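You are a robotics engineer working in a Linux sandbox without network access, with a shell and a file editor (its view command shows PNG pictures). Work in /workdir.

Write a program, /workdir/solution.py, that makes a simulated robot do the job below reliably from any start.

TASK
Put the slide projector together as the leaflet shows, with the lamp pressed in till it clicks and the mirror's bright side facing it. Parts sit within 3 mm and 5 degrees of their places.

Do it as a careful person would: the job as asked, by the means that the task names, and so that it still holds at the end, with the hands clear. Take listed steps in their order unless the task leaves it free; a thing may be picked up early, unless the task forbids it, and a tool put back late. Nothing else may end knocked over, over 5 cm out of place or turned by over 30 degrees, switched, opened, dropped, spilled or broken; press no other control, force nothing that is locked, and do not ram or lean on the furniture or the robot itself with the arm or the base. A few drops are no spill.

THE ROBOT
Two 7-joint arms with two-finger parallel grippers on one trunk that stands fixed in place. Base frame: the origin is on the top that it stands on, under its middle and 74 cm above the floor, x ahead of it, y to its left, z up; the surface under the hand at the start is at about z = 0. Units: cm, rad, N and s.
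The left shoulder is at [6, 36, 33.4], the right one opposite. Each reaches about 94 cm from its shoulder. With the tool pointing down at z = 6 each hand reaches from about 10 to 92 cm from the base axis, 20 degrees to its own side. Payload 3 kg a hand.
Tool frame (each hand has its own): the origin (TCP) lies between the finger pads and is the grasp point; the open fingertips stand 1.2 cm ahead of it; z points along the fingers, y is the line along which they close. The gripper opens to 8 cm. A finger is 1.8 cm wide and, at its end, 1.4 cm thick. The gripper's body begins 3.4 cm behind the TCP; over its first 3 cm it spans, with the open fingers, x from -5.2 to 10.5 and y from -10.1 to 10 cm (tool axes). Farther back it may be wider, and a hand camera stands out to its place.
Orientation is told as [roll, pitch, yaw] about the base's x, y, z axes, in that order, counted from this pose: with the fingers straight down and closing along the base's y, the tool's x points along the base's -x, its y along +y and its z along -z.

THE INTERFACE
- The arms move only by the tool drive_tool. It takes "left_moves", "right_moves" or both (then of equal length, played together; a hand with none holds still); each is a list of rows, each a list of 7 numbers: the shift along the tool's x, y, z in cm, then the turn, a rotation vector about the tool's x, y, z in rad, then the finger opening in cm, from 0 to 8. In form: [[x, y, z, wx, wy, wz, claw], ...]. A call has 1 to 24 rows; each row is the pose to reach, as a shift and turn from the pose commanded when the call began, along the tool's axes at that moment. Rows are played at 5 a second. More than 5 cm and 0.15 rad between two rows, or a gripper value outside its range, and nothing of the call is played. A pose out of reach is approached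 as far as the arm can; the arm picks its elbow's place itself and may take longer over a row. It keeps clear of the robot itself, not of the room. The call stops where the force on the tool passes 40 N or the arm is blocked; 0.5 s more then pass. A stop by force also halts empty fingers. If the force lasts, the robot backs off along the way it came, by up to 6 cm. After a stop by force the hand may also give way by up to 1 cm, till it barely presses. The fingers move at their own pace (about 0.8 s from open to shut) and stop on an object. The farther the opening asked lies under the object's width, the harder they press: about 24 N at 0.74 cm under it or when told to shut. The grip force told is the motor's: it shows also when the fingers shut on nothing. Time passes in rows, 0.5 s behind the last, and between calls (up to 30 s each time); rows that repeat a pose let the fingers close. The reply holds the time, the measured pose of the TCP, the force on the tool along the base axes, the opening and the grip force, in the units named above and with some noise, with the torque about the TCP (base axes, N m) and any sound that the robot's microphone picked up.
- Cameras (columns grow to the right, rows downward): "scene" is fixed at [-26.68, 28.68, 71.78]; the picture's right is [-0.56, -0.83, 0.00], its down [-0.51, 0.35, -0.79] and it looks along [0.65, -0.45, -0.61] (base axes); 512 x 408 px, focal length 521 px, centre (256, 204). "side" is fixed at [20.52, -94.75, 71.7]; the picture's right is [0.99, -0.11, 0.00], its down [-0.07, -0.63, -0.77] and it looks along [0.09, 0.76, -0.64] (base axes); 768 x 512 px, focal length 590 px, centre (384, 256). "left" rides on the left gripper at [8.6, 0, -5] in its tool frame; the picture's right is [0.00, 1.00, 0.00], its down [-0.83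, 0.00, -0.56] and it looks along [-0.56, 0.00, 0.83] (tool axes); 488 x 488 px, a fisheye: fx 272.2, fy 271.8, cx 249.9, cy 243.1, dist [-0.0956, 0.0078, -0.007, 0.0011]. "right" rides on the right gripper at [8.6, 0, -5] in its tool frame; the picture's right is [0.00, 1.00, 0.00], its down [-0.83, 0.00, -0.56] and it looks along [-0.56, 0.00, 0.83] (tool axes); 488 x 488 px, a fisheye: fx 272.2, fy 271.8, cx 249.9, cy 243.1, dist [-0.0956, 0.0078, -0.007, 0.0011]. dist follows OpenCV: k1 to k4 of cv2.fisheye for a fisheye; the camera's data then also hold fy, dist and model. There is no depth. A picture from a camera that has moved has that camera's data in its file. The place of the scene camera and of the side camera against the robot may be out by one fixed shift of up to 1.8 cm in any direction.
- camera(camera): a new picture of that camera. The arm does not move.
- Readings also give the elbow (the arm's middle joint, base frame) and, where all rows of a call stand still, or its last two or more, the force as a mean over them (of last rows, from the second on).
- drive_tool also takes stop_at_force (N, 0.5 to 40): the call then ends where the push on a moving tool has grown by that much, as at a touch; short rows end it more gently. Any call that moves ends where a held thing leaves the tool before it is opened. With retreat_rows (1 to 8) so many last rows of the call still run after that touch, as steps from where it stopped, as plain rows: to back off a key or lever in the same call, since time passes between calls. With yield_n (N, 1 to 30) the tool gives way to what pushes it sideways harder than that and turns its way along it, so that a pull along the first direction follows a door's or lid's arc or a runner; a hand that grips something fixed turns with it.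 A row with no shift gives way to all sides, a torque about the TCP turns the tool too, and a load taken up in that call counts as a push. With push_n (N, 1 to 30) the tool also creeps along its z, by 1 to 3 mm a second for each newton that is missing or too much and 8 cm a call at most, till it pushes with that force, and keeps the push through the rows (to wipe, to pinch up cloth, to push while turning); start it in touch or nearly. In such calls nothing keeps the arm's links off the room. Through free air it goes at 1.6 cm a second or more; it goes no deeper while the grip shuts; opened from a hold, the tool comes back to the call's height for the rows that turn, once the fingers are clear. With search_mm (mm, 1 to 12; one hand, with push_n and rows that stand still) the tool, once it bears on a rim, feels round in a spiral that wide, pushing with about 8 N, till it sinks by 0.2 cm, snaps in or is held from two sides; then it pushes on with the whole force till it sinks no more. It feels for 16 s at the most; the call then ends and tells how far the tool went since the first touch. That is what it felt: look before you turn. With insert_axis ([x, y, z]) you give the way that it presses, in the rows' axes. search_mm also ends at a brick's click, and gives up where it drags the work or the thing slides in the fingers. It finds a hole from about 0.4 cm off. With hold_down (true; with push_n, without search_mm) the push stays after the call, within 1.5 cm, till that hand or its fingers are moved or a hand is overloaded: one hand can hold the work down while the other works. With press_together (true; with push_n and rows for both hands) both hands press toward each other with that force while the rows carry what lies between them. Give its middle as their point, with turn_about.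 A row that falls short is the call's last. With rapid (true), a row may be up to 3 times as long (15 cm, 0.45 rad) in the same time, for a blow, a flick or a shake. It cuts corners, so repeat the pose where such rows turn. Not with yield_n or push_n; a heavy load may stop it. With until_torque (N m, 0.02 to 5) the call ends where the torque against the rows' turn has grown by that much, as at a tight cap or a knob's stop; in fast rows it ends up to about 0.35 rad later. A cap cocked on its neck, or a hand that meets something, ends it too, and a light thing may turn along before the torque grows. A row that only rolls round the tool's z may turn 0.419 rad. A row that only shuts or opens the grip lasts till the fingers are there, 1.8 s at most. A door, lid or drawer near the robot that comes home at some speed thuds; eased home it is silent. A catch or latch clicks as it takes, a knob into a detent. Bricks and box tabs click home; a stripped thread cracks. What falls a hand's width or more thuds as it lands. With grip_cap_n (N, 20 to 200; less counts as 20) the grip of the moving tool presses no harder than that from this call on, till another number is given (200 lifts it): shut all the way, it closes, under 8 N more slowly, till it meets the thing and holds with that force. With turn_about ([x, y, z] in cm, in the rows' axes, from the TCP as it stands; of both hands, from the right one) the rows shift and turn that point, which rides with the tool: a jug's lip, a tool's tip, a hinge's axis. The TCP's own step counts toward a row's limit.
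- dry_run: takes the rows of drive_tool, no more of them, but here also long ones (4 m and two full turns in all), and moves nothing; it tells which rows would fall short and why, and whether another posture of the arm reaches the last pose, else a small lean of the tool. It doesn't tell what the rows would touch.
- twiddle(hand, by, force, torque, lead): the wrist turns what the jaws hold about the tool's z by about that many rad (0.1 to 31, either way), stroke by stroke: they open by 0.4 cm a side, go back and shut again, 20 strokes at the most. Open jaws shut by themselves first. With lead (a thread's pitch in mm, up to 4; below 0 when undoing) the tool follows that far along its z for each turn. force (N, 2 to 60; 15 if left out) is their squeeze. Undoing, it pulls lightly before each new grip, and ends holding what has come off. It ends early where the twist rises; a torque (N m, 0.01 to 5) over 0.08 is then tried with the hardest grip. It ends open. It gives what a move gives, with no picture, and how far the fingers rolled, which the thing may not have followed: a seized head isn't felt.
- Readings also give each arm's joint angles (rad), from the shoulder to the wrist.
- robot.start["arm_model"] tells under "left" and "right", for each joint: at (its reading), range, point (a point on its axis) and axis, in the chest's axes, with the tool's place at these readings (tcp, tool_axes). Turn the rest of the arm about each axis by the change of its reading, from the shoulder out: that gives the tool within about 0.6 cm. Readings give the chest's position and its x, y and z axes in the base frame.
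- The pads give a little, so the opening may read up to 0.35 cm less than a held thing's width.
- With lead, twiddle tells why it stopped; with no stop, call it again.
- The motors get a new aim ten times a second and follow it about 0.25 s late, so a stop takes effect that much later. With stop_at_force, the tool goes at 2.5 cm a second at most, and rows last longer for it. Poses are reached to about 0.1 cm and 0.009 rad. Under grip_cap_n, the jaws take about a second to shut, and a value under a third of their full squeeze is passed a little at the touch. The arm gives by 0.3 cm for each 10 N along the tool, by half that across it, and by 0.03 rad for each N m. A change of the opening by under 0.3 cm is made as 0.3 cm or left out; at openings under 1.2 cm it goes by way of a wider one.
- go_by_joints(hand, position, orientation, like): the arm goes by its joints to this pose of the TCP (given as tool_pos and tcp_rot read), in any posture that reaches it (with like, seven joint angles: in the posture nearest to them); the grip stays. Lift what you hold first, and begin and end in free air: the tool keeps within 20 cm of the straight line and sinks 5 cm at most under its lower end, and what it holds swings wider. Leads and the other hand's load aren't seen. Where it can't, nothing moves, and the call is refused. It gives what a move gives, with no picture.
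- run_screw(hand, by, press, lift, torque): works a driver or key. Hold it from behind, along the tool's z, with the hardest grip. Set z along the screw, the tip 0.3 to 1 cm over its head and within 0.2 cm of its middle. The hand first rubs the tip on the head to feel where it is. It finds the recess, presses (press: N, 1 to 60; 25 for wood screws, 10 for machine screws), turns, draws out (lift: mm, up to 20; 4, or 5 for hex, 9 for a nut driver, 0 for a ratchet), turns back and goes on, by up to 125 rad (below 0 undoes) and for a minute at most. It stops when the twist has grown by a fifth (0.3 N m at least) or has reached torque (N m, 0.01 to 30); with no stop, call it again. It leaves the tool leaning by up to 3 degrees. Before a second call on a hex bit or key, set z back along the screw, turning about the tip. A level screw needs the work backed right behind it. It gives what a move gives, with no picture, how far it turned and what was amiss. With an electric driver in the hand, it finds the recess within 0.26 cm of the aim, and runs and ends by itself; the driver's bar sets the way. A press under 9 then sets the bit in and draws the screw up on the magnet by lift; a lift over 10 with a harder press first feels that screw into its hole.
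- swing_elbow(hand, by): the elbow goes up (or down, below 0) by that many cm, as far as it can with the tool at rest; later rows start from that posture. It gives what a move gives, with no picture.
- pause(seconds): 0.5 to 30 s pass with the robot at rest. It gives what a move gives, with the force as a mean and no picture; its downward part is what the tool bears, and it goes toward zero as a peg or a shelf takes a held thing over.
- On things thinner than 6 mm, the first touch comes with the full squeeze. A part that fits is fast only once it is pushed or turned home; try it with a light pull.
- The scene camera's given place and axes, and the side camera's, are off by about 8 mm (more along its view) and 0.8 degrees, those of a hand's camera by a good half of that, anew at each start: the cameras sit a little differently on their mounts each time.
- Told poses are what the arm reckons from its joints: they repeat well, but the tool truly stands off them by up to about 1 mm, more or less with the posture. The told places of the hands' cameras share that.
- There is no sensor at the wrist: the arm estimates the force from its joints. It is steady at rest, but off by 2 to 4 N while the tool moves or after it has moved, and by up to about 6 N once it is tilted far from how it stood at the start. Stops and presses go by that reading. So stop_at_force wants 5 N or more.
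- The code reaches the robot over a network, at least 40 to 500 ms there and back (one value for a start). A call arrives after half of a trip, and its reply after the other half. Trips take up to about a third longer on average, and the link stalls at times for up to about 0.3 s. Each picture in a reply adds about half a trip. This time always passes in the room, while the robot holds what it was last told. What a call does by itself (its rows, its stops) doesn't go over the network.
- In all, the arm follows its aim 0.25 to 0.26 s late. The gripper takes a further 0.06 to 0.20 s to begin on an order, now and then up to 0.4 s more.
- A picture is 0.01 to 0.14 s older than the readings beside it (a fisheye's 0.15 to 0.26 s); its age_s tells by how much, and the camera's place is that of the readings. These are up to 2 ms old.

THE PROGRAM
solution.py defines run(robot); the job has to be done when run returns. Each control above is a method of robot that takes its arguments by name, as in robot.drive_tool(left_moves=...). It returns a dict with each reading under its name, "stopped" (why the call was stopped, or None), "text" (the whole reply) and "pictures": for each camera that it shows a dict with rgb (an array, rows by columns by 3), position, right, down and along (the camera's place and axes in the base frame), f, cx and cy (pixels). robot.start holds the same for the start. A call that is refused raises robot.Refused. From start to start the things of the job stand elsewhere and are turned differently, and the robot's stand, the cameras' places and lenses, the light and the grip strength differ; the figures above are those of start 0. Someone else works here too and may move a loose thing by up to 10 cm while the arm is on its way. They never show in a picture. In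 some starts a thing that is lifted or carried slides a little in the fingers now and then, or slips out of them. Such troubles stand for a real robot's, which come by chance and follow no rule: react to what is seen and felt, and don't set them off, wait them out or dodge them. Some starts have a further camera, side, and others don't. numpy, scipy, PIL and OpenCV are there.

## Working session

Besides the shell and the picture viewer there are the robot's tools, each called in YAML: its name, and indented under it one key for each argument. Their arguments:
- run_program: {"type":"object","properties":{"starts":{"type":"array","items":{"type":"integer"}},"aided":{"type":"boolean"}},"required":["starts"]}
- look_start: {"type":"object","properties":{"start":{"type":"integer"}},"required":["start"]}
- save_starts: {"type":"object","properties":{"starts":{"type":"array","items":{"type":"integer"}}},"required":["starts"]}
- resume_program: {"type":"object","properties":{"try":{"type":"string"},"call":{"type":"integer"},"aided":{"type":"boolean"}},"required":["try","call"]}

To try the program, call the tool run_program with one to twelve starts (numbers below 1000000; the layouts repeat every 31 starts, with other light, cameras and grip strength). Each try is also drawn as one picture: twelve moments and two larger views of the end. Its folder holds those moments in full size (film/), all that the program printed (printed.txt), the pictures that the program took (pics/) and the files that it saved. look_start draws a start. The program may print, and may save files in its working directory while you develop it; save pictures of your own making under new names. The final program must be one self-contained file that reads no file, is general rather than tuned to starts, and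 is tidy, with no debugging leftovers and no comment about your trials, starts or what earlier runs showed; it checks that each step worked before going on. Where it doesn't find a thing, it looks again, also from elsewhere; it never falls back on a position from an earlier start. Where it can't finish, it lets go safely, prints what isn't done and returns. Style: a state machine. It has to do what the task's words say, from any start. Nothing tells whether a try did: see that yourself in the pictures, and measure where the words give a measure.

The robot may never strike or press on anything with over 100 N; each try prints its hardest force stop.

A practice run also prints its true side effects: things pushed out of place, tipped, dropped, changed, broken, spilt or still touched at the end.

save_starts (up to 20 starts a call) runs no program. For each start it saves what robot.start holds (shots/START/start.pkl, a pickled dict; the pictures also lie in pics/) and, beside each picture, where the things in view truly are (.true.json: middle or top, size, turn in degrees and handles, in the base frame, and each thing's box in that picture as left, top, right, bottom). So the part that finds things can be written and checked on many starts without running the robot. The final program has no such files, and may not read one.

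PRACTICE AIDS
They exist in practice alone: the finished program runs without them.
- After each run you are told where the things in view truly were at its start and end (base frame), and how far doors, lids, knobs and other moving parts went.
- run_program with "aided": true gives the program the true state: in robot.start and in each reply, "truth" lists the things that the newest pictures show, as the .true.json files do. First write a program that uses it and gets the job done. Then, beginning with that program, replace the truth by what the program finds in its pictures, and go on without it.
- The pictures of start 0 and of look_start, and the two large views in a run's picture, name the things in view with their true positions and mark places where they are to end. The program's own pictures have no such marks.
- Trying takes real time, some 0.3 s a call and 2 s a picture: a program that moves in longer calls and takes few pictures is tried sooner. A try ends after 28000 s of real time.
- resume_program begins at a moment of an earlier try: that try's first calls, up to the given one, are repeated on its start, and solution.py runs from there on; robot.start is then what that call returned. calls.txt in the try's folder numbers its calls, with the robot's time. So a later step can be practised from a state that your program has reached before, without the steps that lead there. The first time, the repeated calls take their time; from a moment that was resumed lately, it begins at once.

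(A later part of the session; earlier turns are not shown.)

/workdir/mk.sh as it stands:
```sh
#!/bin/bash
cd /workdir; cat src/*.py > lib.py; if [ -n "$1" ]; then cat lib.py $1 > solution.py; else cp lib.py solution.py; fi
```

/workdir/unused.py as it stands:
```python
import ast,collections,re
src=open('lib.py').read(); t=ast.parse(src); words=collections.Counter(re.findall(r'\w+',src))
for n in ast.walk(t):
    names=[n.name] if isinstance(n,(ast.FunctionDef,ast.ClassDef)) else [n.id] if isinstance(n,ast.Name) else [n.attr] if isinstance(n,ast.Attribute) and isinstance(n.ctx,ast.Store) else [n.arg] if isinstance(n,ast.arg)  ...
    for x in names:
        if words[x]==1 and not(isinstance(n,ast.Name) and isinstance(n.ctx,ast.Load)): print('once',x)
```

```bash
cd /workdir; cat src/28_scene.py src/30_arm.py
```

```text
# --------------------------------------------------------------------------
# What stands where
# --------------------------------------------------------------------------

WORK_AREA = (4, 72, -76, 36)
LEAST_MERIT = 0.33
# How a held part may have slid down and swung between the fingers, and how far off its edges may then be (px).
SLIDES = [(0, 0), (1.2, 0), (0, 0.25), (0, -0.25), *itertools.product((0, 2), (-1, -0.5, 0.5, 1))]
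CLOSE_UP = (14, 9, 5, 3, 2, 1.5)
# The hood is told mainly by its chimney, so it may be turned otherwise about that than it seemed from afar.
HOOD_SWINGS = [CHIMNEY @ turn(EZ, angle) @ inv(CHIMNEY) for angle in np.linspace(-0.4, 0.4, 9)]


def around(point, radius):
    return point[0] - radius, point[0] + radius, point[1] - radius, point[1] + radius


class Scene:
    """The things found so far."""

    def __init__(self):
        self.things = []

    def others(self, *left_out):
        return [thing for thing in self.things if thing not in left_out]

    def obstacles(self, *left_out):
        return joined(thing.solid for thing in self.others(*left_out))

    def loose(self, kind=None):
        """The parts that are not fitted yet, all of them or those of one kind."""
        return [thing for thing in self.things if thing.kind.grasps and not thing.fitted and kind in (None, thing.kind)]

    def find(self, kind, views, area=WORK_AREA, anyhow=False, least=LEAST_MERIT, hints=()):
        """Search the views for one more thing of a kind, standing as usual or anyhow; return it, or None."""
        rests = [shift(z=kind.level) @ kind.rests[0]]
        if anyhow:
            rests = [shift(z=level) @ rest for rest in (*kind.rests, *kind.falls) for level in (*LEVELS, RAIL_LEVEL)]
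        T, merit = Matcher(kind.shape, views, self.things).search(kind, rests, area, hints)
        if merit < least:
            return None
        self.things.append(Thing(kind, squared(kind, T)))
        return self.things[-1]

    def follow(self, part, views):
        """Fit a loose part to views, at rest or else leaning; tell whether it is still about where it was."""
        kind, others = part.kind, self.others(part)
        matcher = Matcher(kind.shape, views, others)
        starts = [part.pose @ T for T in HOOD_SWINGS] if kind is HOOD else [part.pose]
        fits = matcher.fits_near(starts, np.array([0.3, 0.3, 0.3, 0.06, 0.06, 0.08]))
        T, merit = max(fits + (matcher.fits_around(part.pose) if len(views) > 1 else []), key=lambda fit: fit[1])
        at_rest = matcher.best_near([levelled(kind, T)], [0.3, 0.3, 0.02, 0.004, 0.004, 0.08])
        if at_rest[1] > 0.93 * merit:
            T, merit = at_rest
        if merit < LEAST_MERIT or not matcher.vacant(T[None])[0]:
            return False
        part.pose = squared(kind, T)
        if kind is MIRROR and sum(bright_side(part.pose, view, others) for view in views) < -0.2:
            part.pose = part.pose @ HALF_TURN
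        return True

    def follow_held(self, view, rough, known):
        """Fit the grip of the part in the view's own hand, as it was or else slid; tell whether it is seen there.

        A grip that is known from earlier views is only changed if the part has slid.
        """
        arm, part = view.arm, view.arm.held
        matcher = Matcher(part.kind.shape, [view], self.others(part))
        spread = np.array([0.6, 0.1, 0.6, 0.1, 0.25, 0.3] if rough else [0.6, 0.04, 0.6, 0.015, 0.15, 0.015])
        starts = [shift(z=-drop) @ arm.tool @ turn(EY, angle) @ arm.grip for drop, angle in SLIDES]
        fits = matcher.fits_near(starts, spread, arm.tool, CLOSE_UP)
        T, merit = max(fits, key=lambda fit: fit[1] * (1 - 0.06 * min(2, gap(fit[0], part.pose)[0])))
        firm = matcher.settle(part.pose, [0.1, 0.04, 0.1, 0.008, 0.015, 0.008], arm.tool, CLOSE_UP[1:])
        if firm[1] > 0.9 * merit - 0.02:
            T, merit = part.pose if known else firm[0], firm[1]
        if merit < 0.5 * LEAST_MERIT:
            return False
        if part.kind.round:
            T = frame(T[:3, 3], T[:3, 2], part.pose[:3, 0])
        if part.kind is MIRROR and bright_side(T, view, self.others(part)) < -0.2:
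            T = T @ HALF_TURN
        part.pose, arm.grip = T, inv(arm.tool) @ T
        return True

    def follow_bed(self, views, anywhere=False):
        """Fit the bed with the parts on it to views, near its place or anywhere about; move them if it has shifted."""
        bed, *_ = whole = [thing for thing in self.things if thing.kind is BED or thing.fitted]
        into, others, starts = inv(bed.pose), self.others(*whole), [bed.pose]
        shape = Shape(*((colour, apply(into @ thing.pose, corners)) for thing in whole
                        for colour, corners in thing.kind.shape.pieces), step=0.5, halo_below=2.5)
        if anywhere:
            T, merit = Matcher(shape, views, others).search(BED, BED.rests, around(bed.pose[:, 3], 13))
            starts += [flat(*T[:2, 3], 0, heading(s * T[:, 0])) for s in (1, -1) if merit]
        spread = [0.4, 0.4, 0.003, 0.0003, 0.0003, 0.03]
        fits = [refine(shape, T, views, others, spread, T, (8, 5, 3, 2, 1.5)) for T in starts]
        T, quality = max(fits, key=lambda fit: fit[1])
        distance, angle = gap(T, bed.pose)
        if quality > 0.3 and distance + 12 * angle > 0.2:
            for thing in whole:
                thing.pose = T @ into @ thing.pose

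    def update(self, view, wanted=None):
        """Follow the wanted part and those that a view shows well; one that has gone is searched for nearby.

        Any but the wanted part is left where it was unless it is clearly seen elsewhere.
        """
        gone = [part for part in self.loose() if (part is wanted or view.shows_well(part, self.others(part)))
                and not self.follow(part, [view])]
        self.things = self.others(*gone)
        for part in gone:
            least = LEAST_MERIT if part is wanted else 1.3 * LEAST_MERIT
            found = self.find(part.kind, [view], around(part.pose[:, 3], 13), True, least)
            if not (found and self.follow(found, [view])):
                self.things = self.others(found) + ([] if part is wanted else [part])

    def clear_spots(self, obstacles, bed, count=5):
        """Places on the bare table, near the bed, with room around them."""
        grid = np.stack(np.meshgrid(np.arange(16, bed[0, 3] + 26, 2), np.arange(-48, 49, 2) + bed[1, 3], [0]), -1)
        grid = grid.reshape(-1, 3)
        room = point_gaps(grid + EZ / 2, joined([obstacles, STAND, FENCE]))
        merit = np.minimum(room, 11) - 0.08 * np.linalg.norm(grid - bed[:3, 3], axis=1)
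        spots = []
        while len(spots) < count:
            spots.append(grid[np.argmax(merit)])
            merit[np.linalg.norm(grid - spots[-1], axis=1) < 13] = -np.inf
        return spots


def bright_side(T, view, others):
    """From 1 where the view shows the mirror's bright side to be its +x side, to -1 for its -x side."""
    eye = apply(inv(T), view.pose[:3, 3])
    side = np.sign(eye[0])
    window = apply(T, [(0.45 * side, y, z) for y in np.linspace(-1.2, 1.2, 7) for z in np.linspace(-0.8, 1.4, 7)])
    local = apply(inv(view.pose), window)
    pixels = view.pixels(local)
    seen = view.open_depth(pixels, others) > np.linalg.norm(local, axis=1)
    if seen.mean() < 0.4 or abs(unit(eye)[0]) < 0.25:
        return 0.0
    x, y = (pixels[seen] + 0.5).astype(int).T
    return side * (1 - 2 * view.chance[y, x, HUES.index('blue')].mean())


# --------------------------------------------------------------------------
# Moving an arm
# --------------------------------------------------------------------------

class Trouble(Exception):
    """A step went wrong; the job looks again and goes on."""


def robot_stand():
    """The mast between the arms, and their feet."""
    solids = [boxes((-5, 5, -5, 5, 0, 7), (-14, 6.8, -3.2, 3.2, 7, 9.5)),
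              moved(shift(-0.2, 0, 9) @ turn(EY, -0.22), boxes((-2.2, 2.2, -2, 2, 0, 100)))]
    for y in (-36, 36):
        solids.append(moved(shift(y=y), boxes((-10, 6, -9.6, 9.6, 0, 4), (-8, 12, -6, 6, 0, 12))))
    return joined(solids)


STAND = robot_stand()
# The robot keeps its hands this far from the upright axes of its arms.
POSTS, POST_RADIUS = np.array([(6, y, z) for y in (-36, 36) for z in range(2, 24, 4)], float), 10.2
OPEN_HAND = hand_solid(8)
TABLE = boxes((-50, 120, -130, 80, -10, 0))
# The room around the table is not surveyed, so the arms stay within these bounds.
FENCE = joined([boxes((-90, 130, 47.5, 70, 0, 150), (-90, -34, -130, 70, 0, 150),
                      (-90, 130, -130, -100, 0, 150), (88, 130, -130, 70, 0, 150))])
# Between tasks the hands keep above anything that may stand on the table.
ANY_PART = boxes((-20, 80, -100, 50, -10, 11))
SAFE_HEIGHT = 13.0
# The parts are light, and a part that catches on something then slides in the fingers before harm is done.
GRIP_FORCE = 25
PARKED = {'left': np.array([0.1, -0.45, 0.25, 2.1, 0.0, 1.45, 0.0]),
          'right': np.array([0.35, -0.7, -0.8, 2.1, -0.45, 1.55, -0.4])}


def drawn_off(T):
    """The tool 2 cm farther up, by a way on which open fingers do not brush what lies between them."""
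    return pose(2 * unit(EZ - T[2, 1] * T[:3, 1])) @ T


class Arm:
    """One arm: its readings, its camera, and moves that keep clear of what is known."""

    def __init__(self, robot, side):
        self.robot, self.side = robot, side
        self.chain = Chain(side, robot.start)
        self.other = None
        self.opening = 8.0
        self.held, self.grip = None, None
        self.shunned = []
        self.random = np.random.default_rng(0)
        self.read(robot.start)
        self.aim = self.tool
        camera = robot.start['pictures'][side]
        self.told_mount = inv(self.tool) @ frame(camera['position'], camera['along'], camera['right'])
        self.mount, self.wood = self.told_mount, WOOD

    def read(self, reply):
        get = lambda name: np.array(reply[f'{self.side}_{name}'], float)
        self.tool = pose(get('tool_pos'), Rotation.from_euler('xyz', get('tcp_rot')).as_matrix()) @ TOOL_DOWN
        self.joints, self.force = get('joint angles'), get('wrist_force')
        self.width = float(get('grip_width'))
        self.stopped, self.heard = reply.get('stopped') or '', reply.get('heard') or ''
        if self.held:
            self.held.pose = self.tool @ self.grip

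    def check_held(self):
        if self.held and (self.width < 0.2 or 'left the tool' in self.stopped):
            raise Trouble('it has slipped out of the fingers')

    # Planning

    def solid(self, opening=None):
        """The hand and its load, in the tool frame."""
        load = [moved(self.grip, self.held.kind.solid)] if self.held else []
        return joined([hand_solid(self.width if opening is None else opening)] + load)

    def in_sight(self):
        """The parts of the robot that may stand in the way of this hand's camera."""
        hand = joined([moved(self.tool, hand_solid(self.width)), moved(self.other.tool, self.other.solid()), STAND])
        balls = np.concatenate([self.chain.balls(self.joints)[:6], self.other.chain.balls(self.other.joints)])
        radii = np.r_[ARM_BALLS[:6, 4], ARM_BALLS[:, 4]]
        return joined([hand, (np.array([pose(ball) for ball in balls]), 0.9 * np.outer(radii, [1, 1, 1]))])

    def room(self, q, obstacles, solid=None, other=None):
        """Clearance of each posture, the other arm parked or as given; with a solid, the hand's too."""
        q = np.atleast_2d(q)
        other = PARKED[self.other.side] if other is None else other
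        balls, others, radii = self.chain.balls(q), self.other.chain.balls(other), ARM_BALLS[:, 4]
        around = joined([obstacles, STAND, TABLE, FENCE, moved(self.other.chain.tool(other), OPEN_HAND)])
        gaps = (point_gaps(balls[:, 7:], around) - radii[7:]).min(1)
        apart = np.linalg.norm(balls[:, 7:, None] - others, axis=-1) - radii[7:, None] - radii
        gaps = np.minimum(gaps, apart.min((1, 2)) - 1)
        apart = np.linalg.norm(balls[:, 17:, None] - balls[:, None, :9], axis=-1) - radii[17:, None] - radii[:9]
        gaps = np.minimum(gaps, apart.min((1, 2)))
        tools = self.chain.tool(q)
        near = np.concatenate([balls[:, :10], np.broadcast_to(others, balls.shape)], 1)
        near = (near - tools[:, None, :3, 3]) @ tools[:, :3, :3]
        gaps = np.minimum(gaps, (point_gaps(near, solid or OPEN_HAND) - np.r_[radii[:10], radii]).min(1) - 2.3)
        return np.minimum(gaps, box_gaps(tools, solid, around)) if solid else gaps

    def strain(self, q, near=None):
        """How awkward postures are: near a limit, twisted, stretched, shunned, or far from another."""
        slack = np.minimum(q - self.chain.low, self.chain.high - q)
        cost = (np.maximum(0.4 - slack, 0) ** 2).sum(-1) * 12 + 0.35 * q[..., 2] ** 2 + 0.1 * q[..., 4] ** 2
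        cost += 0.3 * np.maximum(np.abs(q[..., 0]) - 1.3, 0) ** 2 + 4 * np.maximum(1.1 - q[..., 3], 0) ** 2
        cost += sum(4 * np.maximum(1 - np.linalg.norm(q - other, axis=-1) / 1.5, 0) for other in self.shunned)
        return cost if near is None else cost + 0.08 * ((q - near) ** 2).sum(-1)

    def trespass(self, T):
        """The cost of reaching over to the other arm's side, or in close to the robot's stand."""
        over = max(0, -np.sign(self.chain.shoulder[1]) * T[1, 3])
        return 0.06 * max(0, over - 10) + (0.1 + 0.04 * over) * max(0, 16 - T[0, 3])

    def ease(self, T, near=None):
        """The least cost of a tool pose, whatever is in the way."""
        return self.strain(self.chain.postures(T, 80), near).min(initial=math.inf) + self.trespass(T)

    def posture_for(self, T, obstacles, near=None, solid=None):
        """(cost, posture) of the easiest clear posture at a tool pose, or None."""
        q = self.chain.postures(T)
        q = q[(self.chain.slack(q) > 0.06) & (q[:, 3] > 0.75)]
        if not len(q):
            return None
        cost = self.strain(q, near) + self.trespass(T)
        order = np.argsort(cost)
        order = order[np.unique((np.linspace(0, 1, 20) ** 2 * (len(order) - 1)).astype(int))]
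        gaps = self.room(q[order], obstacles, solid)
        cost = np.where(gaps > 1.0, cost[order] + 0.4 * np.maximum(3.5 - gaps, 0), np.inf)
        best = np.argmin(cost)
        return (cost[best], q[order[best]]) if np.isfinite(cost[best]) else None

    def viewpoint(self, target, distance, obstacles, dislike=lambda camera: 0):
        """(cost, posture) that shows a point to the hand's camera from above, or None."""
        options = []
        for yaw, lean, roll, (scale, high) in itertools.product(
                np.arange(14) * math.tau / 14, (-0.15, 0.15, 0.45, 0.75), (0, -0.35, 0.35), ((1, 0.2), (1.35, 0.3))):
            ray = scale * distance * np.array([0, -math.sin(high), math.cos(high)])
            T = pose(target) @ turn(EZ, yaw) @ turn(EY, lean) @ turn(EX, roll) @ TOOL_DOWN
            T = T @ pose(-apply(HAND_CAMERA, ray))
            camera = T @ HAND_CAMERA
            slant = 1 - unit(camera[:3, 3] - target)[2]
            options.append((dislike(camera) + 3 * (scale - 1) + 0.3 * abs(roll) + 3 * slant + (1 + camera[2, 2]), T))

        def weigh(T):
            sight = np.linspace(target, (T @ HAND_CAMERA)[:3, 3], 12)[3:]
            clear = point_gaps(sight, STAND).min() > 1
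            return clear and self.posture_for(T, obstacles, self.joints, self.solid())

        return cheapest(options, weigh, lambda T: self.ease(T, self.joints), 10)

    def route(self, goal, obstacles):
        """Way points in joint space to a posture: straight, in a low arch, or else round about; or none."""
        ends, solid, other = np.array([self.joints, goal]), self.solid(), self.other.joints
        sink = min(0, box_gaps(self.chain.tool(ends), solid, ANY_PART).min() - 2)
        obstacles = joined([obstacles, moved(shift(z=sink), ANY_PART)])
        at_ends = self.room(ends, obstacles, solid, other) - 0.25

        def reach(a, b):
            """How far the arm gets from one posture toward another; only near a tight end is the margin less."""
            steps = np.linspace(a, b, 2 + int(np.abs(b - a).max() / 0.035))
            for first in range(0, len(steps), 16):
                q = steps[first:first + 16]
                margin = (at_ends + 1.5 * np.linalg.norm(q[:, None] - ends, axis=-1)).min(1, initial=1.75)
                blocked = np.flatnonzero(self.room(q, obstacles, solid, other) <= margin)
                if len(blocked):
                    return steps[max(0, first + blocked[0] - 3)]
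            return b

        def free(a, b):
            return reach(a, b) is b

        if free(self.joints, goal):
            return [goal]
        parked = np.append(PARKED[self.side][:6], ends[:, 6].mean())
        arches = ([self.chain.follow(q, [shift(z=rise) @ self.chain.tool(q)]) for q in points]
                  for rise, points in itertools.product((3, 6, 10, 16), ([ends.mean(0)], ends)))
        arches = ([path[-1] for path in arch] for arch in arches if all(path is not None for path in arch))
        bends = ([q + s * (parked - q)] for s in (0.3, 0.6, 1) for q in np.linspace(*ends, 5)[1:4])
        for points in itertools.chain(arches, bends):
            path = [self.joints, *points, goal]
            if self.chain.slack(np.array(points)).min() > 0.05 and all(map(free, path, path[1:])):
                return path[1:]
        path, short, at = self.detour(goal, reach), [], 0
        while at < len(path) - 1:
            at = next(n for n in range(len(path) - 1, at, -1) if n == at + 1 or free(path[at], path[n]))
            short.append(path[at])
        return short

    def detour(self, goal, reach):
        """Way points found by two random trees that grow toward each other, by joint moves and by tool moves."""
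        trees = [[[self.joints]], [[goal]]]
        for k in range(1000):
            first, second = trees[::1 if k % 2 else -1]
            if k % 4 < 2:
                aim = self.joints + self.random.uniform() * (goal - self.joints)
                aim = aim + (0.15 + k / 1500) * self.random.uniform(-1, 1, 7) * [1, 1.5, 1, 1.5, 1.5, 1.5, 2]
                aim[:6] += self.random.uniform(0, 0.7) * (PARKED[self.side] - aim)[:6]
            else:
                tips = (first[n][-1] for n in self.random.integers(len(first), size=3))
                tip = max(tips, key=lambda q: np.linalg.norm(q - first[0][0]))
                path = self.chain.follow(tip, [pose(self.random.normal((3, 0, 2), 6)) @ self.chain.tool(tip)])
                aim = tip if path is None else path[-1]
            aim = np.clip(aim, self.chain.low + 0.1, self.chain.high - 0.1)
            for tree in (first, second):
                branch = min(tree, key=lambda branch: np.linalg.norm(branch[-1] - aim))
                aim = reach(branch[-1], aim)
                tree.append([*branch, aim])
            if first[-1][-1] is second[-1][-1]:
                return trees[0][-1] + trees[1][-1][-2::-1]
        return []

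    # Acting

    def travel(self, goal, obstacles):
        """Go by the joints to a posture; one that is not reached is shunned from then on."""
        path = [self.joints]
        for point in self.route(goal, obstacles):
            count = math.ceil((np.abs(point - path[-1]) / [0.9, 0.9, 0.9, 0.9, 1.2, 1.2, 2.4]).max() + 1e-9)
            path.extend(np.linspace(path[-1], point, count + 1)[1:])
        if not (path[1:] and all(map(self.go_by_joints, path, path[1:]))):
            self.aim = self.tool
            self.check_held()
            self.shunned.append(goal)
            raise Trouble(f'the {self.side} arm does not get through')

    def go_by_joints(self, begin, end, halvings=2):
        """Tell whether one stretch of a route was made; a refused one is halved, and in the end driven straight."""
        T, middle = self.chain.tool(end), (begin + end) / 2
        angles = Rotation.from_matrix((T @ TOOL_DOWN)[:3, :3]).as_euler('xyz')
        try:
            self.read(self.robot.go_by_joints(hand=self.side, position=T[:3, 3].tolist(),
                                              orientation=angles.tolist(), like=end.tolist()))
        except self.robot.Refused:
            if not halvings:
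                return self.drive(T)
            return self.go_by_joints(begin, middle, halvings - 1) and self.go_by_joints(middle, end, halvings - 1)
        self.aim = T
        return not self.stopped and gap(T, self.tool)[0] < 1

    def can_drive(self, poses):
        """Whether the robot itself finds the straight way through the poses within reach."""
        rows = [untwist(inv(self.aim) @ T).tolist() + [self.opening] for T in poses]
        return 'would fall short' not in self.robot.dry_run(**{f'{self.side}_moves': rows})['text']

    def drive(self, goal, opening=None, step=3.0, rest=0, give=1.0, **options):
        """Move the tool straight to a pose; tell whether it got there, within the give allowed."""
        if opening is not None:
            self.opening = float(opening)
        while True:
            x = untwist(inv(self.aim) @ goal)
            count = max(1, math.ceil(max(np.linalg.norm(x[:3]) / step, np.linalg.norm(x[3:]) / 0.12)))
            rows = [(x * min(k, count) / count).tolist() + [self.opening] for k in range(1, count + rest + 1)][:24]
            self.read(self.robot.drive_tool(**{f'{self.side}_moves': rows}, **options))
            self.aim = self.aim @ twist(np.array(rows[-1][:6]))
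            if self.stopped or gap(self.aim, self.tool)[0] > give:
                self.aim = self.tool
                return False
            if count <= 24:
                return True

    def set_jaws(self, opening, force=GRIP_FORCE):
        self.drive(self.aim, opening, rest=2, grip_cap_n=force)

    def feel_down(self):
        """Press the load down, feeling round for its seat."""
        self.drive(self.aim, rest=1, push_n=14, search_mm=4, insert_axis=(-self.aim[2, :3]).tolist())
        self.aim = self.tool

    def clearance(self):
        """The height of the lowest point of the hand and its load."""
        return box_gaps(self.tool[None], self.solid(), TABLE, far=100)[0]

    def rise(self):
        """Go straight up to the safe height."""
        if self.clearance() < SAFE_HEIGHT - 1:
            self.drive(shift(z=SAFE_HEIGHT - self.clearance()) @ self.aim, step=1)

    def let_go(self, opening):
        self.held = None
        self.set_jaws(opening)
        self.drive(drawn_off(self.aim), step=1)

    def lay_down(self):
        """Go straight down till the load or the hand touches, let go and rise again."""
        self.drive(shift(z=-self.clearance()) @ self.aim, step=0.5, stop_at_force=6)
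        self.let_go(min(8, self.width + 2))
        self.rise()

    def look(self):
        """A picture from the hand's camera, taken at rest."""
        self.drive(self.aim)
        picture = self.robot.camera(camera=self.side)['pictures'][self.side]
        return View(self, picture)
```

```bash
cd /workdir; cat src/35_plan.py; cat tail.py; cat lg.sh
```

```text
# --------------------------------------------------------------------------
# Choosing an arm, a grasp and the ways in and out
# --------------------------------------------------------------------------

Move = collections.namedtuple('Move', 'arm grasp take put target final', defaults=[True])


class Way(collections.namedtuple('Way', 'posture poses opening hand')):
    """A posture above a part, the tool's poses from there down to it, the jaws' opening and the room they take."""

    @property
    def empty_handed(self):
        """The poses for the hand without the part."""
        return [self.poses[0], drawn_off(self.poses[-1]), self.poses[-1]]

    def moved_to(self, T):
        return self._replace(poses=[pose(P[:3, 3] - self.poses[-1][:3, 3]) @ T for P in self.poses])


class Planner:
    """Plans how to bring one part from a pose to one of some targets."""

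    def __init__(self, arms, kind, obstacles, failures):
        self.arms, self.kind, self.obstacles, self.failures = arms, kind, obstacles, failures
        self.around = joined([obstacles, STAND, TABLE, FENCE])
        self.grasps = self.usable(kind.grasps)
        self.puts = {}

    def usable(self, grasps):
        """The grasps in which the hand's body is clear of the part and its camera shows it; end on costs more."""
        tools = np.array([grasp.pose for grasp in grasps])
        eyes = (tools @ HAND_CAMERA)[:, :3, 3]
        clear = box_gaps(tools, tuple(part[6:] for part in OPEN_HAND), self.kind.solid, 1) > 0.2
        clear &= point_gaps(eyes, self.kind.solid) > 4
        end_on = np.maximum(0.8 - np.arccos(np.abs(unit(eyes)[:, 2])), 0) * self.kind.round
        return [grasp._replace(cost=grasp.cost + (4 if grasp.rough else 12) * blind)
                for grasp, fits, blind in zip(grasps, clear, end_on) if fits and (grasp.rough or blind < 0.38)]

    def crowding(self, tools, hand):
        """The cost of how near the hand comes to things at each pose; inf where it can't be."""
        cost = np.full(len(tools), np.inf)
        index = np.flatnonzero(tools[:, 2, 2] < -0.25)
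        fingers = box_gaps(tools[index], tuple(part[:6] for part in hand), self.around, 0.6)
        index, fingers = index[fingers > 0.15], fingers[fingers > 0.15]
        body = box_gaps(tools[index], tuple(part[6:] for part in hand), self.around, 1.5)
        posts = (POSTS - tools[index, None, :3, 3]) @ tools[index, :3, :3]
        clear = (body > 0.3) & (point_gaps(posts, hand).min(1, initial=np.inf) > POST_RADIUS)
        cost[index] = np.where(clear, 2 * np.maximum(0.35 - fingers, 0) + 1.2 * (1.5 - body) ** 2, np.inf)
        return cost

    def mistrust(self, arm, tools):
        """The cost of tool poses that are like those at which this arm has failed."""
        cost = np.zeros(len(tools))
        for failed_arm, T, weight in self.failures:
            unlike = np.linalg.norm((tools - T)[:, :3] * (1.5, 1.5, 1.5, 0.3), axis=(1, 2))
            cost += weight * (failed_arm is arm) * np.maximum(1 - unlike, 0)
        return cost

    def still_clear(self, way):
        """Whether the hand keeps off everything along a way, with the part or without."""
        tools = [between(A, B, s) for poses in (way.poses, way.empty_handed)
                 for A, B in zip(poses, poses[1:]) for s in (0.25, 0.5, 0.75, 1)]
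        return box_gaps(np.array(tools), way.hand, self.around, 1).min() > 0.03

    def way(self, arm, at, grasp, opening, slants):
        """(cost, way) for the tool to come down to the part at a pose from a clear posture above, or None."""
        T, load = at @ grasp.pose, moved(inv(grasp.pose), self.kind.solid)
        posture = arm.posture_for(T, self.obstacles)
        if posture is None:
            return None
        hand = hand_solid(grasp.width, opening)
        rise = max(6, SAFE_HEIGHT - apply(at, self.kind.shape.corners)[:, 2].min())
        for slant in slants:
            poses = [shift(z=2) @ T, pose(2 * EZ + (rise - 2) * unit((1 - slant) * EZ - slant * T[:3, 2])) @ T]
            path = arm.chain.follow(posture[1], poses)
            if path is None or arm.chain.slack(path).min() < 0.05 or arm.room(path, self.obstacles).min() < 0.7:
                continue
            gaps = box_gaps(np.array([*arm.chain.tool(path), drawn_off(T)]), hand, self.around)
            if gaps.min() > 0.2 and arm.room(path[-1], self.obstacles, joined([hand, load])).min() > 0.7:
                return posture[0] + arm.strain(path[-1]) + 0.3 * slant, Way(path[-1], [*poses[::-1], T], opening, hand)
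        return None

    def put(self, arm, grasp, targets):
        """(cost, (way, target)) for the best of the targets, each given with a cost, or None."""
        key = arm.side, id(grasp), id(targets)
        if targets and key not in self.puts:
            costs, poses = (np.array(column) for column in zip(*targets))
            tools, options = poses @ grasp.pose, []
            for spare in (1.0, 0.5):
                opening = min(8, grasp.width + spare)
                total = costs + self.crowding(tools, hand_solid(grasp.width, opening))
                total += 1 - spare + 2 * tools[:, 2, 1] ** 2 + 0.6 * (1 + tools[:, 2, 2])
                options += [(cost, (target, opening)) for cost, target in zip(total, poses)]

            def weigh(option):
                target, opening = option
                way = self.way(arm, target, grasp, opening, (0,))
                return way and (way[0], (way[1], target))

            best = cheapest(options, weigh, lambda option: arm.ease(option[0] @ grasp.pose), 3)
            self.puts[key] = best, grasp, targets  # keeping both keeps their ids unique
        return self.puts[key][0] if targets else None

    def move(self, T, targets, rough=(), patience=20):
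        """(cost, move) from the part's pose T, by a proper grasp or one of the rough ones; or None."""
        spins = self.kind.twins if self.kind.round else [np.eye(4)]
        takes = [(grasp, T @ spin) for grasp in self.grasps if not grasp.rough for spin in spins]
        takes += [(grasp, T) for grasp in rough]
        options = []
        for width, spare in itertools.product({grasp.width for grasp, _ in takes}, (1.8, 0.9)):
            group = [take for take in takes if take[0].width == width]
            tools = np.array([at @ grasp.pose for grasp, at in group])
            opening = min(8, width + spare)
            costs = self.crowding(tools, hand_solid(width, opening)) + [grasp.cost for grasp, _ in group]
            costs += 1.8 - spare + 4 * tools[:, 2, 1] ** 2 + 0.6 * (1 + tools[:, 2, 2])
            options += [(cost, (arm, grasp, at, opening)) for arm in self.arms
                        for cost, (grasp, at) in zip(costs + self.mistrust(arm, tools), group)]

        def weigh(option):
            arm, grasp, at, opening = option
            take = self.way(arm, at, grasp, opening, (0, 0.5, 1))
            put = take and self.put(arm, grasp, targets)
            return put and (take[0] + put[0], Move(arm, grasp, take[1], *put[1]))

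        return cheapest(options, weigh, lambda option: option[0].ease(option[2] @ option[1].pose), patience)

    def rests(self, spots):
        """Poses in which the part can be laid down on the spots."""
        poses = np.array([flat(*spot, yaw) @ rest for spot in spots for yaw in np.arange(8) * math.tau / 8
                          for rest in self.kind.rests])
        return poses[box_gaps(poses, self.kind.solid, self.obstacles) > 2]

    def stops(self, targets, spots):
        """The rests from which one move reaches a target, each with the cost of that move."""
        onward = [(self.move(rest, targets, patience=3), rest) for rest in self.rests(spots)]
        return [(move[0], rest) for move, rest in onward if move]

    def rough(self, count):
        """Grasps that are only good for shifting the part; a round part has them at random."""
        drawn = self.usable(rough_holds(*self.kind.bulk, count, self.arms[0].random)) if self.kind.round else []
        return [grasp for grasp in self.grasps if grasp.rough] + drawn

    def relay(self, T, targets, spots):
        """(cost, move) that lays the part down on a spot one or two moves from a target, or None."""
        for _ in range(2):
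            targets = self.stops(targets, spots)
            nearer = [(cost + 0.015 * gap(T, rest)[0], rest) for cost, rest in targets]
            for count in (600, 12000) if nearer else ():
                best = self.move(T, nearer, self.rough(count))
                if best:
                    return best[0], best[1]._replace(final=False)
        return None

# ---- development wrapper ----
import pickle, time, sys
np.set_printoptions(precision=2,suppress=True,linewidth=200)
LOG=open('log.txt','w'); NV=[0]; STATE=['']; JOB=[None]; TRUTH={}
def log(*a): print(*a,file=LOG,flush=True)
class Spy:
    def __init__(s,r): s.r=r; s.start=r.start; s.Refused=r.Refused; s.n=0
    def __getattr__(s,n):
        def f(**kw):
            s.n+=1
            try: rep=getattr(s.r,n)(**kw)
            except s.r.Refused as e: log('   REFUSED',n,str(e)[:200]); raise
            if 'truth' in rep: TRUTH['t']=rep['truth']
            if n=='dry_run':
                if 'short' in rep['text']: log('   dry',rep['text'][:250])
            elif n!='camera':
                side=kw.get('hand') or ('left' if 'left_moves' in kw else 'right'); g=lambda k:np.array(rep[side+'_'+k])
                st=rep['stopped'] or ''; st='TOUCH' if 'as much as was asked' in st else ('STOP '+st[st.find('):')+2:][:90] if st else '')
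                log('   #%d %s %s t%.0f'%(s.n,n[:5],side[0],rep['t']),g('tool_pos'),'F',g('wrist_force').round(0),'w',g('grip_width'),st,'HEARD '+str(rep['heard']) if rep.get('heard') else '')
            elif rep.get('heard'): log('   HEARD',rep['heard'])
            return rep
        return f
_View=View.__init__
def _view(self,arm,pic):
    _View(self,arm,pic); j=JOB[0]; self.n=NV[0]
    pickle.dump(dict(pic=pic,side=arm.side,tool=arm.tool,q=arm.joints,oq=arm.other.joints,width=arm.width,mount=arm.mount,truth=TRUTH.get('t'),step=j.step,
        things=[(t.kind.name,t.pose,t.fitted) for t in j.scene.things],held=arm.held and arm.held.kind.name,grip=arm.grip),open(f'v{NV[0]:03d}_{STATE[0]}.pkl','wb')); log('   view',NV[0]); NV[0]+=1
View.__init__=_view
FITS=[]
_best=Matcher.fits_near
def _b(self,*a,**k):
    r=_best(self,*a,**k); FITS.append('%.2f'%max(f[1] for f in r)); return r
Matcher.fits_near=_b
def _tilt(k,T): return '%.2f'%gap(squared(k,T),levelled(k,T))[1]
_fol=Scene.follow
def _f(self,part,view):
    FITS.clear(); T=part.pose; r=_fol(self,part,view); log('      follow',part.kind.name,r,*FITS,part.pose[:3,3],'tilt',_tilt(part.kind,part.pose),'moved %.2f %.2f'%misfit(part.kind,T,part.pose)); return r
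Scene.follow=_f
_fh=Scene.follow_held
def _h(self,view,rough,known):
    FITS.clear(); g=view.arm.grip; p=view.arm.held; FITS.append('%.2f'%Matcher(p.kind.shape,[view],self.others(p)).settle(p.pose,[0.1,0.04,0.1,0.008,0.015,0.008],view.arm.tool)[1]); r=_fh(self,view,rough,known); log('      held',r,*FITS,untwist(view.arm.grip@inv(g))); return r
Scene.follow_held=_h
_sr=Job.sits_right
def _r(self,part,goal,views):
    slack=2.5 if part.kind is LAMP else 1
    FITS.clear(); m=Matcher(part.kind.shape,views,self.scene.others(part)); T,q=m.settle(goal,slack*np.array([0.06,0.06,0.04,0.01,0.01,0.01]))
    r=_sr(self,part,goal,views); log('      sits',part.kind.name,r,'%.2f'%q,*FITS,untwist(inv(goal)@T),'' if r else untwist(inv(goal)@part.pose)); return r
Job.sits_right=_r
_fb=Scene.follow_bed
def _fb2(self,views,anywhere=False):
    B=[t for t in self.things if t.kind is BED][0]; a=B.pose; _fb(self,views,anywhere); b=B.pose; log('      follow_bed',len(views),b[:3,3],'%.3f'%heading(b[:,0]),'same' if a is b else 'MOVED')
Scene.follow_bed=_fb2
_search=Matcher.search
def _se(self,kind,*a):
    t0=time.process_time(); T,m=_search(self,kind,*a); log('      search',kind.name,'%.2f'%m,T is not None and (T[:3,3],T[:3,kind.axis]),'%.0fs'%(time.process_time()-t0)); return T,m
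Matcher.search=_se
_bs=bright_side
def bright_side(*a):
    r=_bs(*a); log('      bright %.2f'%r); return r
def _wrap(name):
    f=getattr(Job,name)
    def g(self,*a):
        if 1: STATE[0]=name.replace('_',''); log(name,self.kind.name,'cpu %.0f'%time.process_time())
        try: r=f(self,*a)
        except Trouble as e: log('TROUBLE',e); raise
        if name in('choose','make_room','replan') and r.__name__ in('approach','carry'):
            m=self.move; log('   move',self.part.kind.name,m.arm.side,'final' if m.final else 'relay','w',m.grasp.width,'rough'*m.grasp.rough,m.grasp.pose[:3,3],m.grasp.pose[:3,2],*(('take',m.take.poses[-1][:3,3],m.take.poses[-1][:3,2],'%.1f'%m.take.opening) if m.take else ()),'put',m.put.poses[-1][:3,3],m.put.poses[-1][:3,2],m.put.opening)
        if name=='calibrate': log('   bed',self.bed.pose[:3,3],'%.4f'%heading(self.bed.pose[:,0]),[untwist(inv(a.told_mount)@a.mount) for a in self.arms])
        if name=='line_up': log('      bedfit',(self.seat-self.move.target)[:2,3])
        if name in('lower','feel'): log('      above %.2f'%(self.part.pose[2,3]-self.move.target[2,3]),(self.part.pose-self.seat)[:2,3])
        return r
    g.__name__=name; setattr(Job,name,g)
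for _n in list(vars(Job))[list(vars(Job)).index('survey'):]:
    if not _n.startswith('_') and _n not in('park','seated'): _wrap(_n)
def run(robot):
    JOB[0]=Job(Spy(robot)); JOB[0].run()
#!/bin/bash
# lg.sh RUN [from-pattern] [lines]   (env G: drop pattern)
d=/workdir/runs/$1; [ -d $d ] || d=$(ls -d /workdir/runs/$1* | tail -1)
awk -v p="${2:-.}" 'f||$0~p{f=1;print}' $d/log.txt | grep -v "${G:-#[0-9]* \(go_by\|drive\).*w [0-9.]* *$}" | sed 's/  */ /g; s/array//g; s/\[ /[/g; s/ \]/]/g; s/-0\. /0 /g; s/0\. /0 /g; s/-*0\.\]/0]/g; s/ cpu [0-9]*$//' | cut -c1-${W:-200} | head -${3:-80}
```

```bash
cd /workdir; ./mk.sh tail.py; awk 'length>120' lib.py; python unused.py
```

```text
(no output)
```

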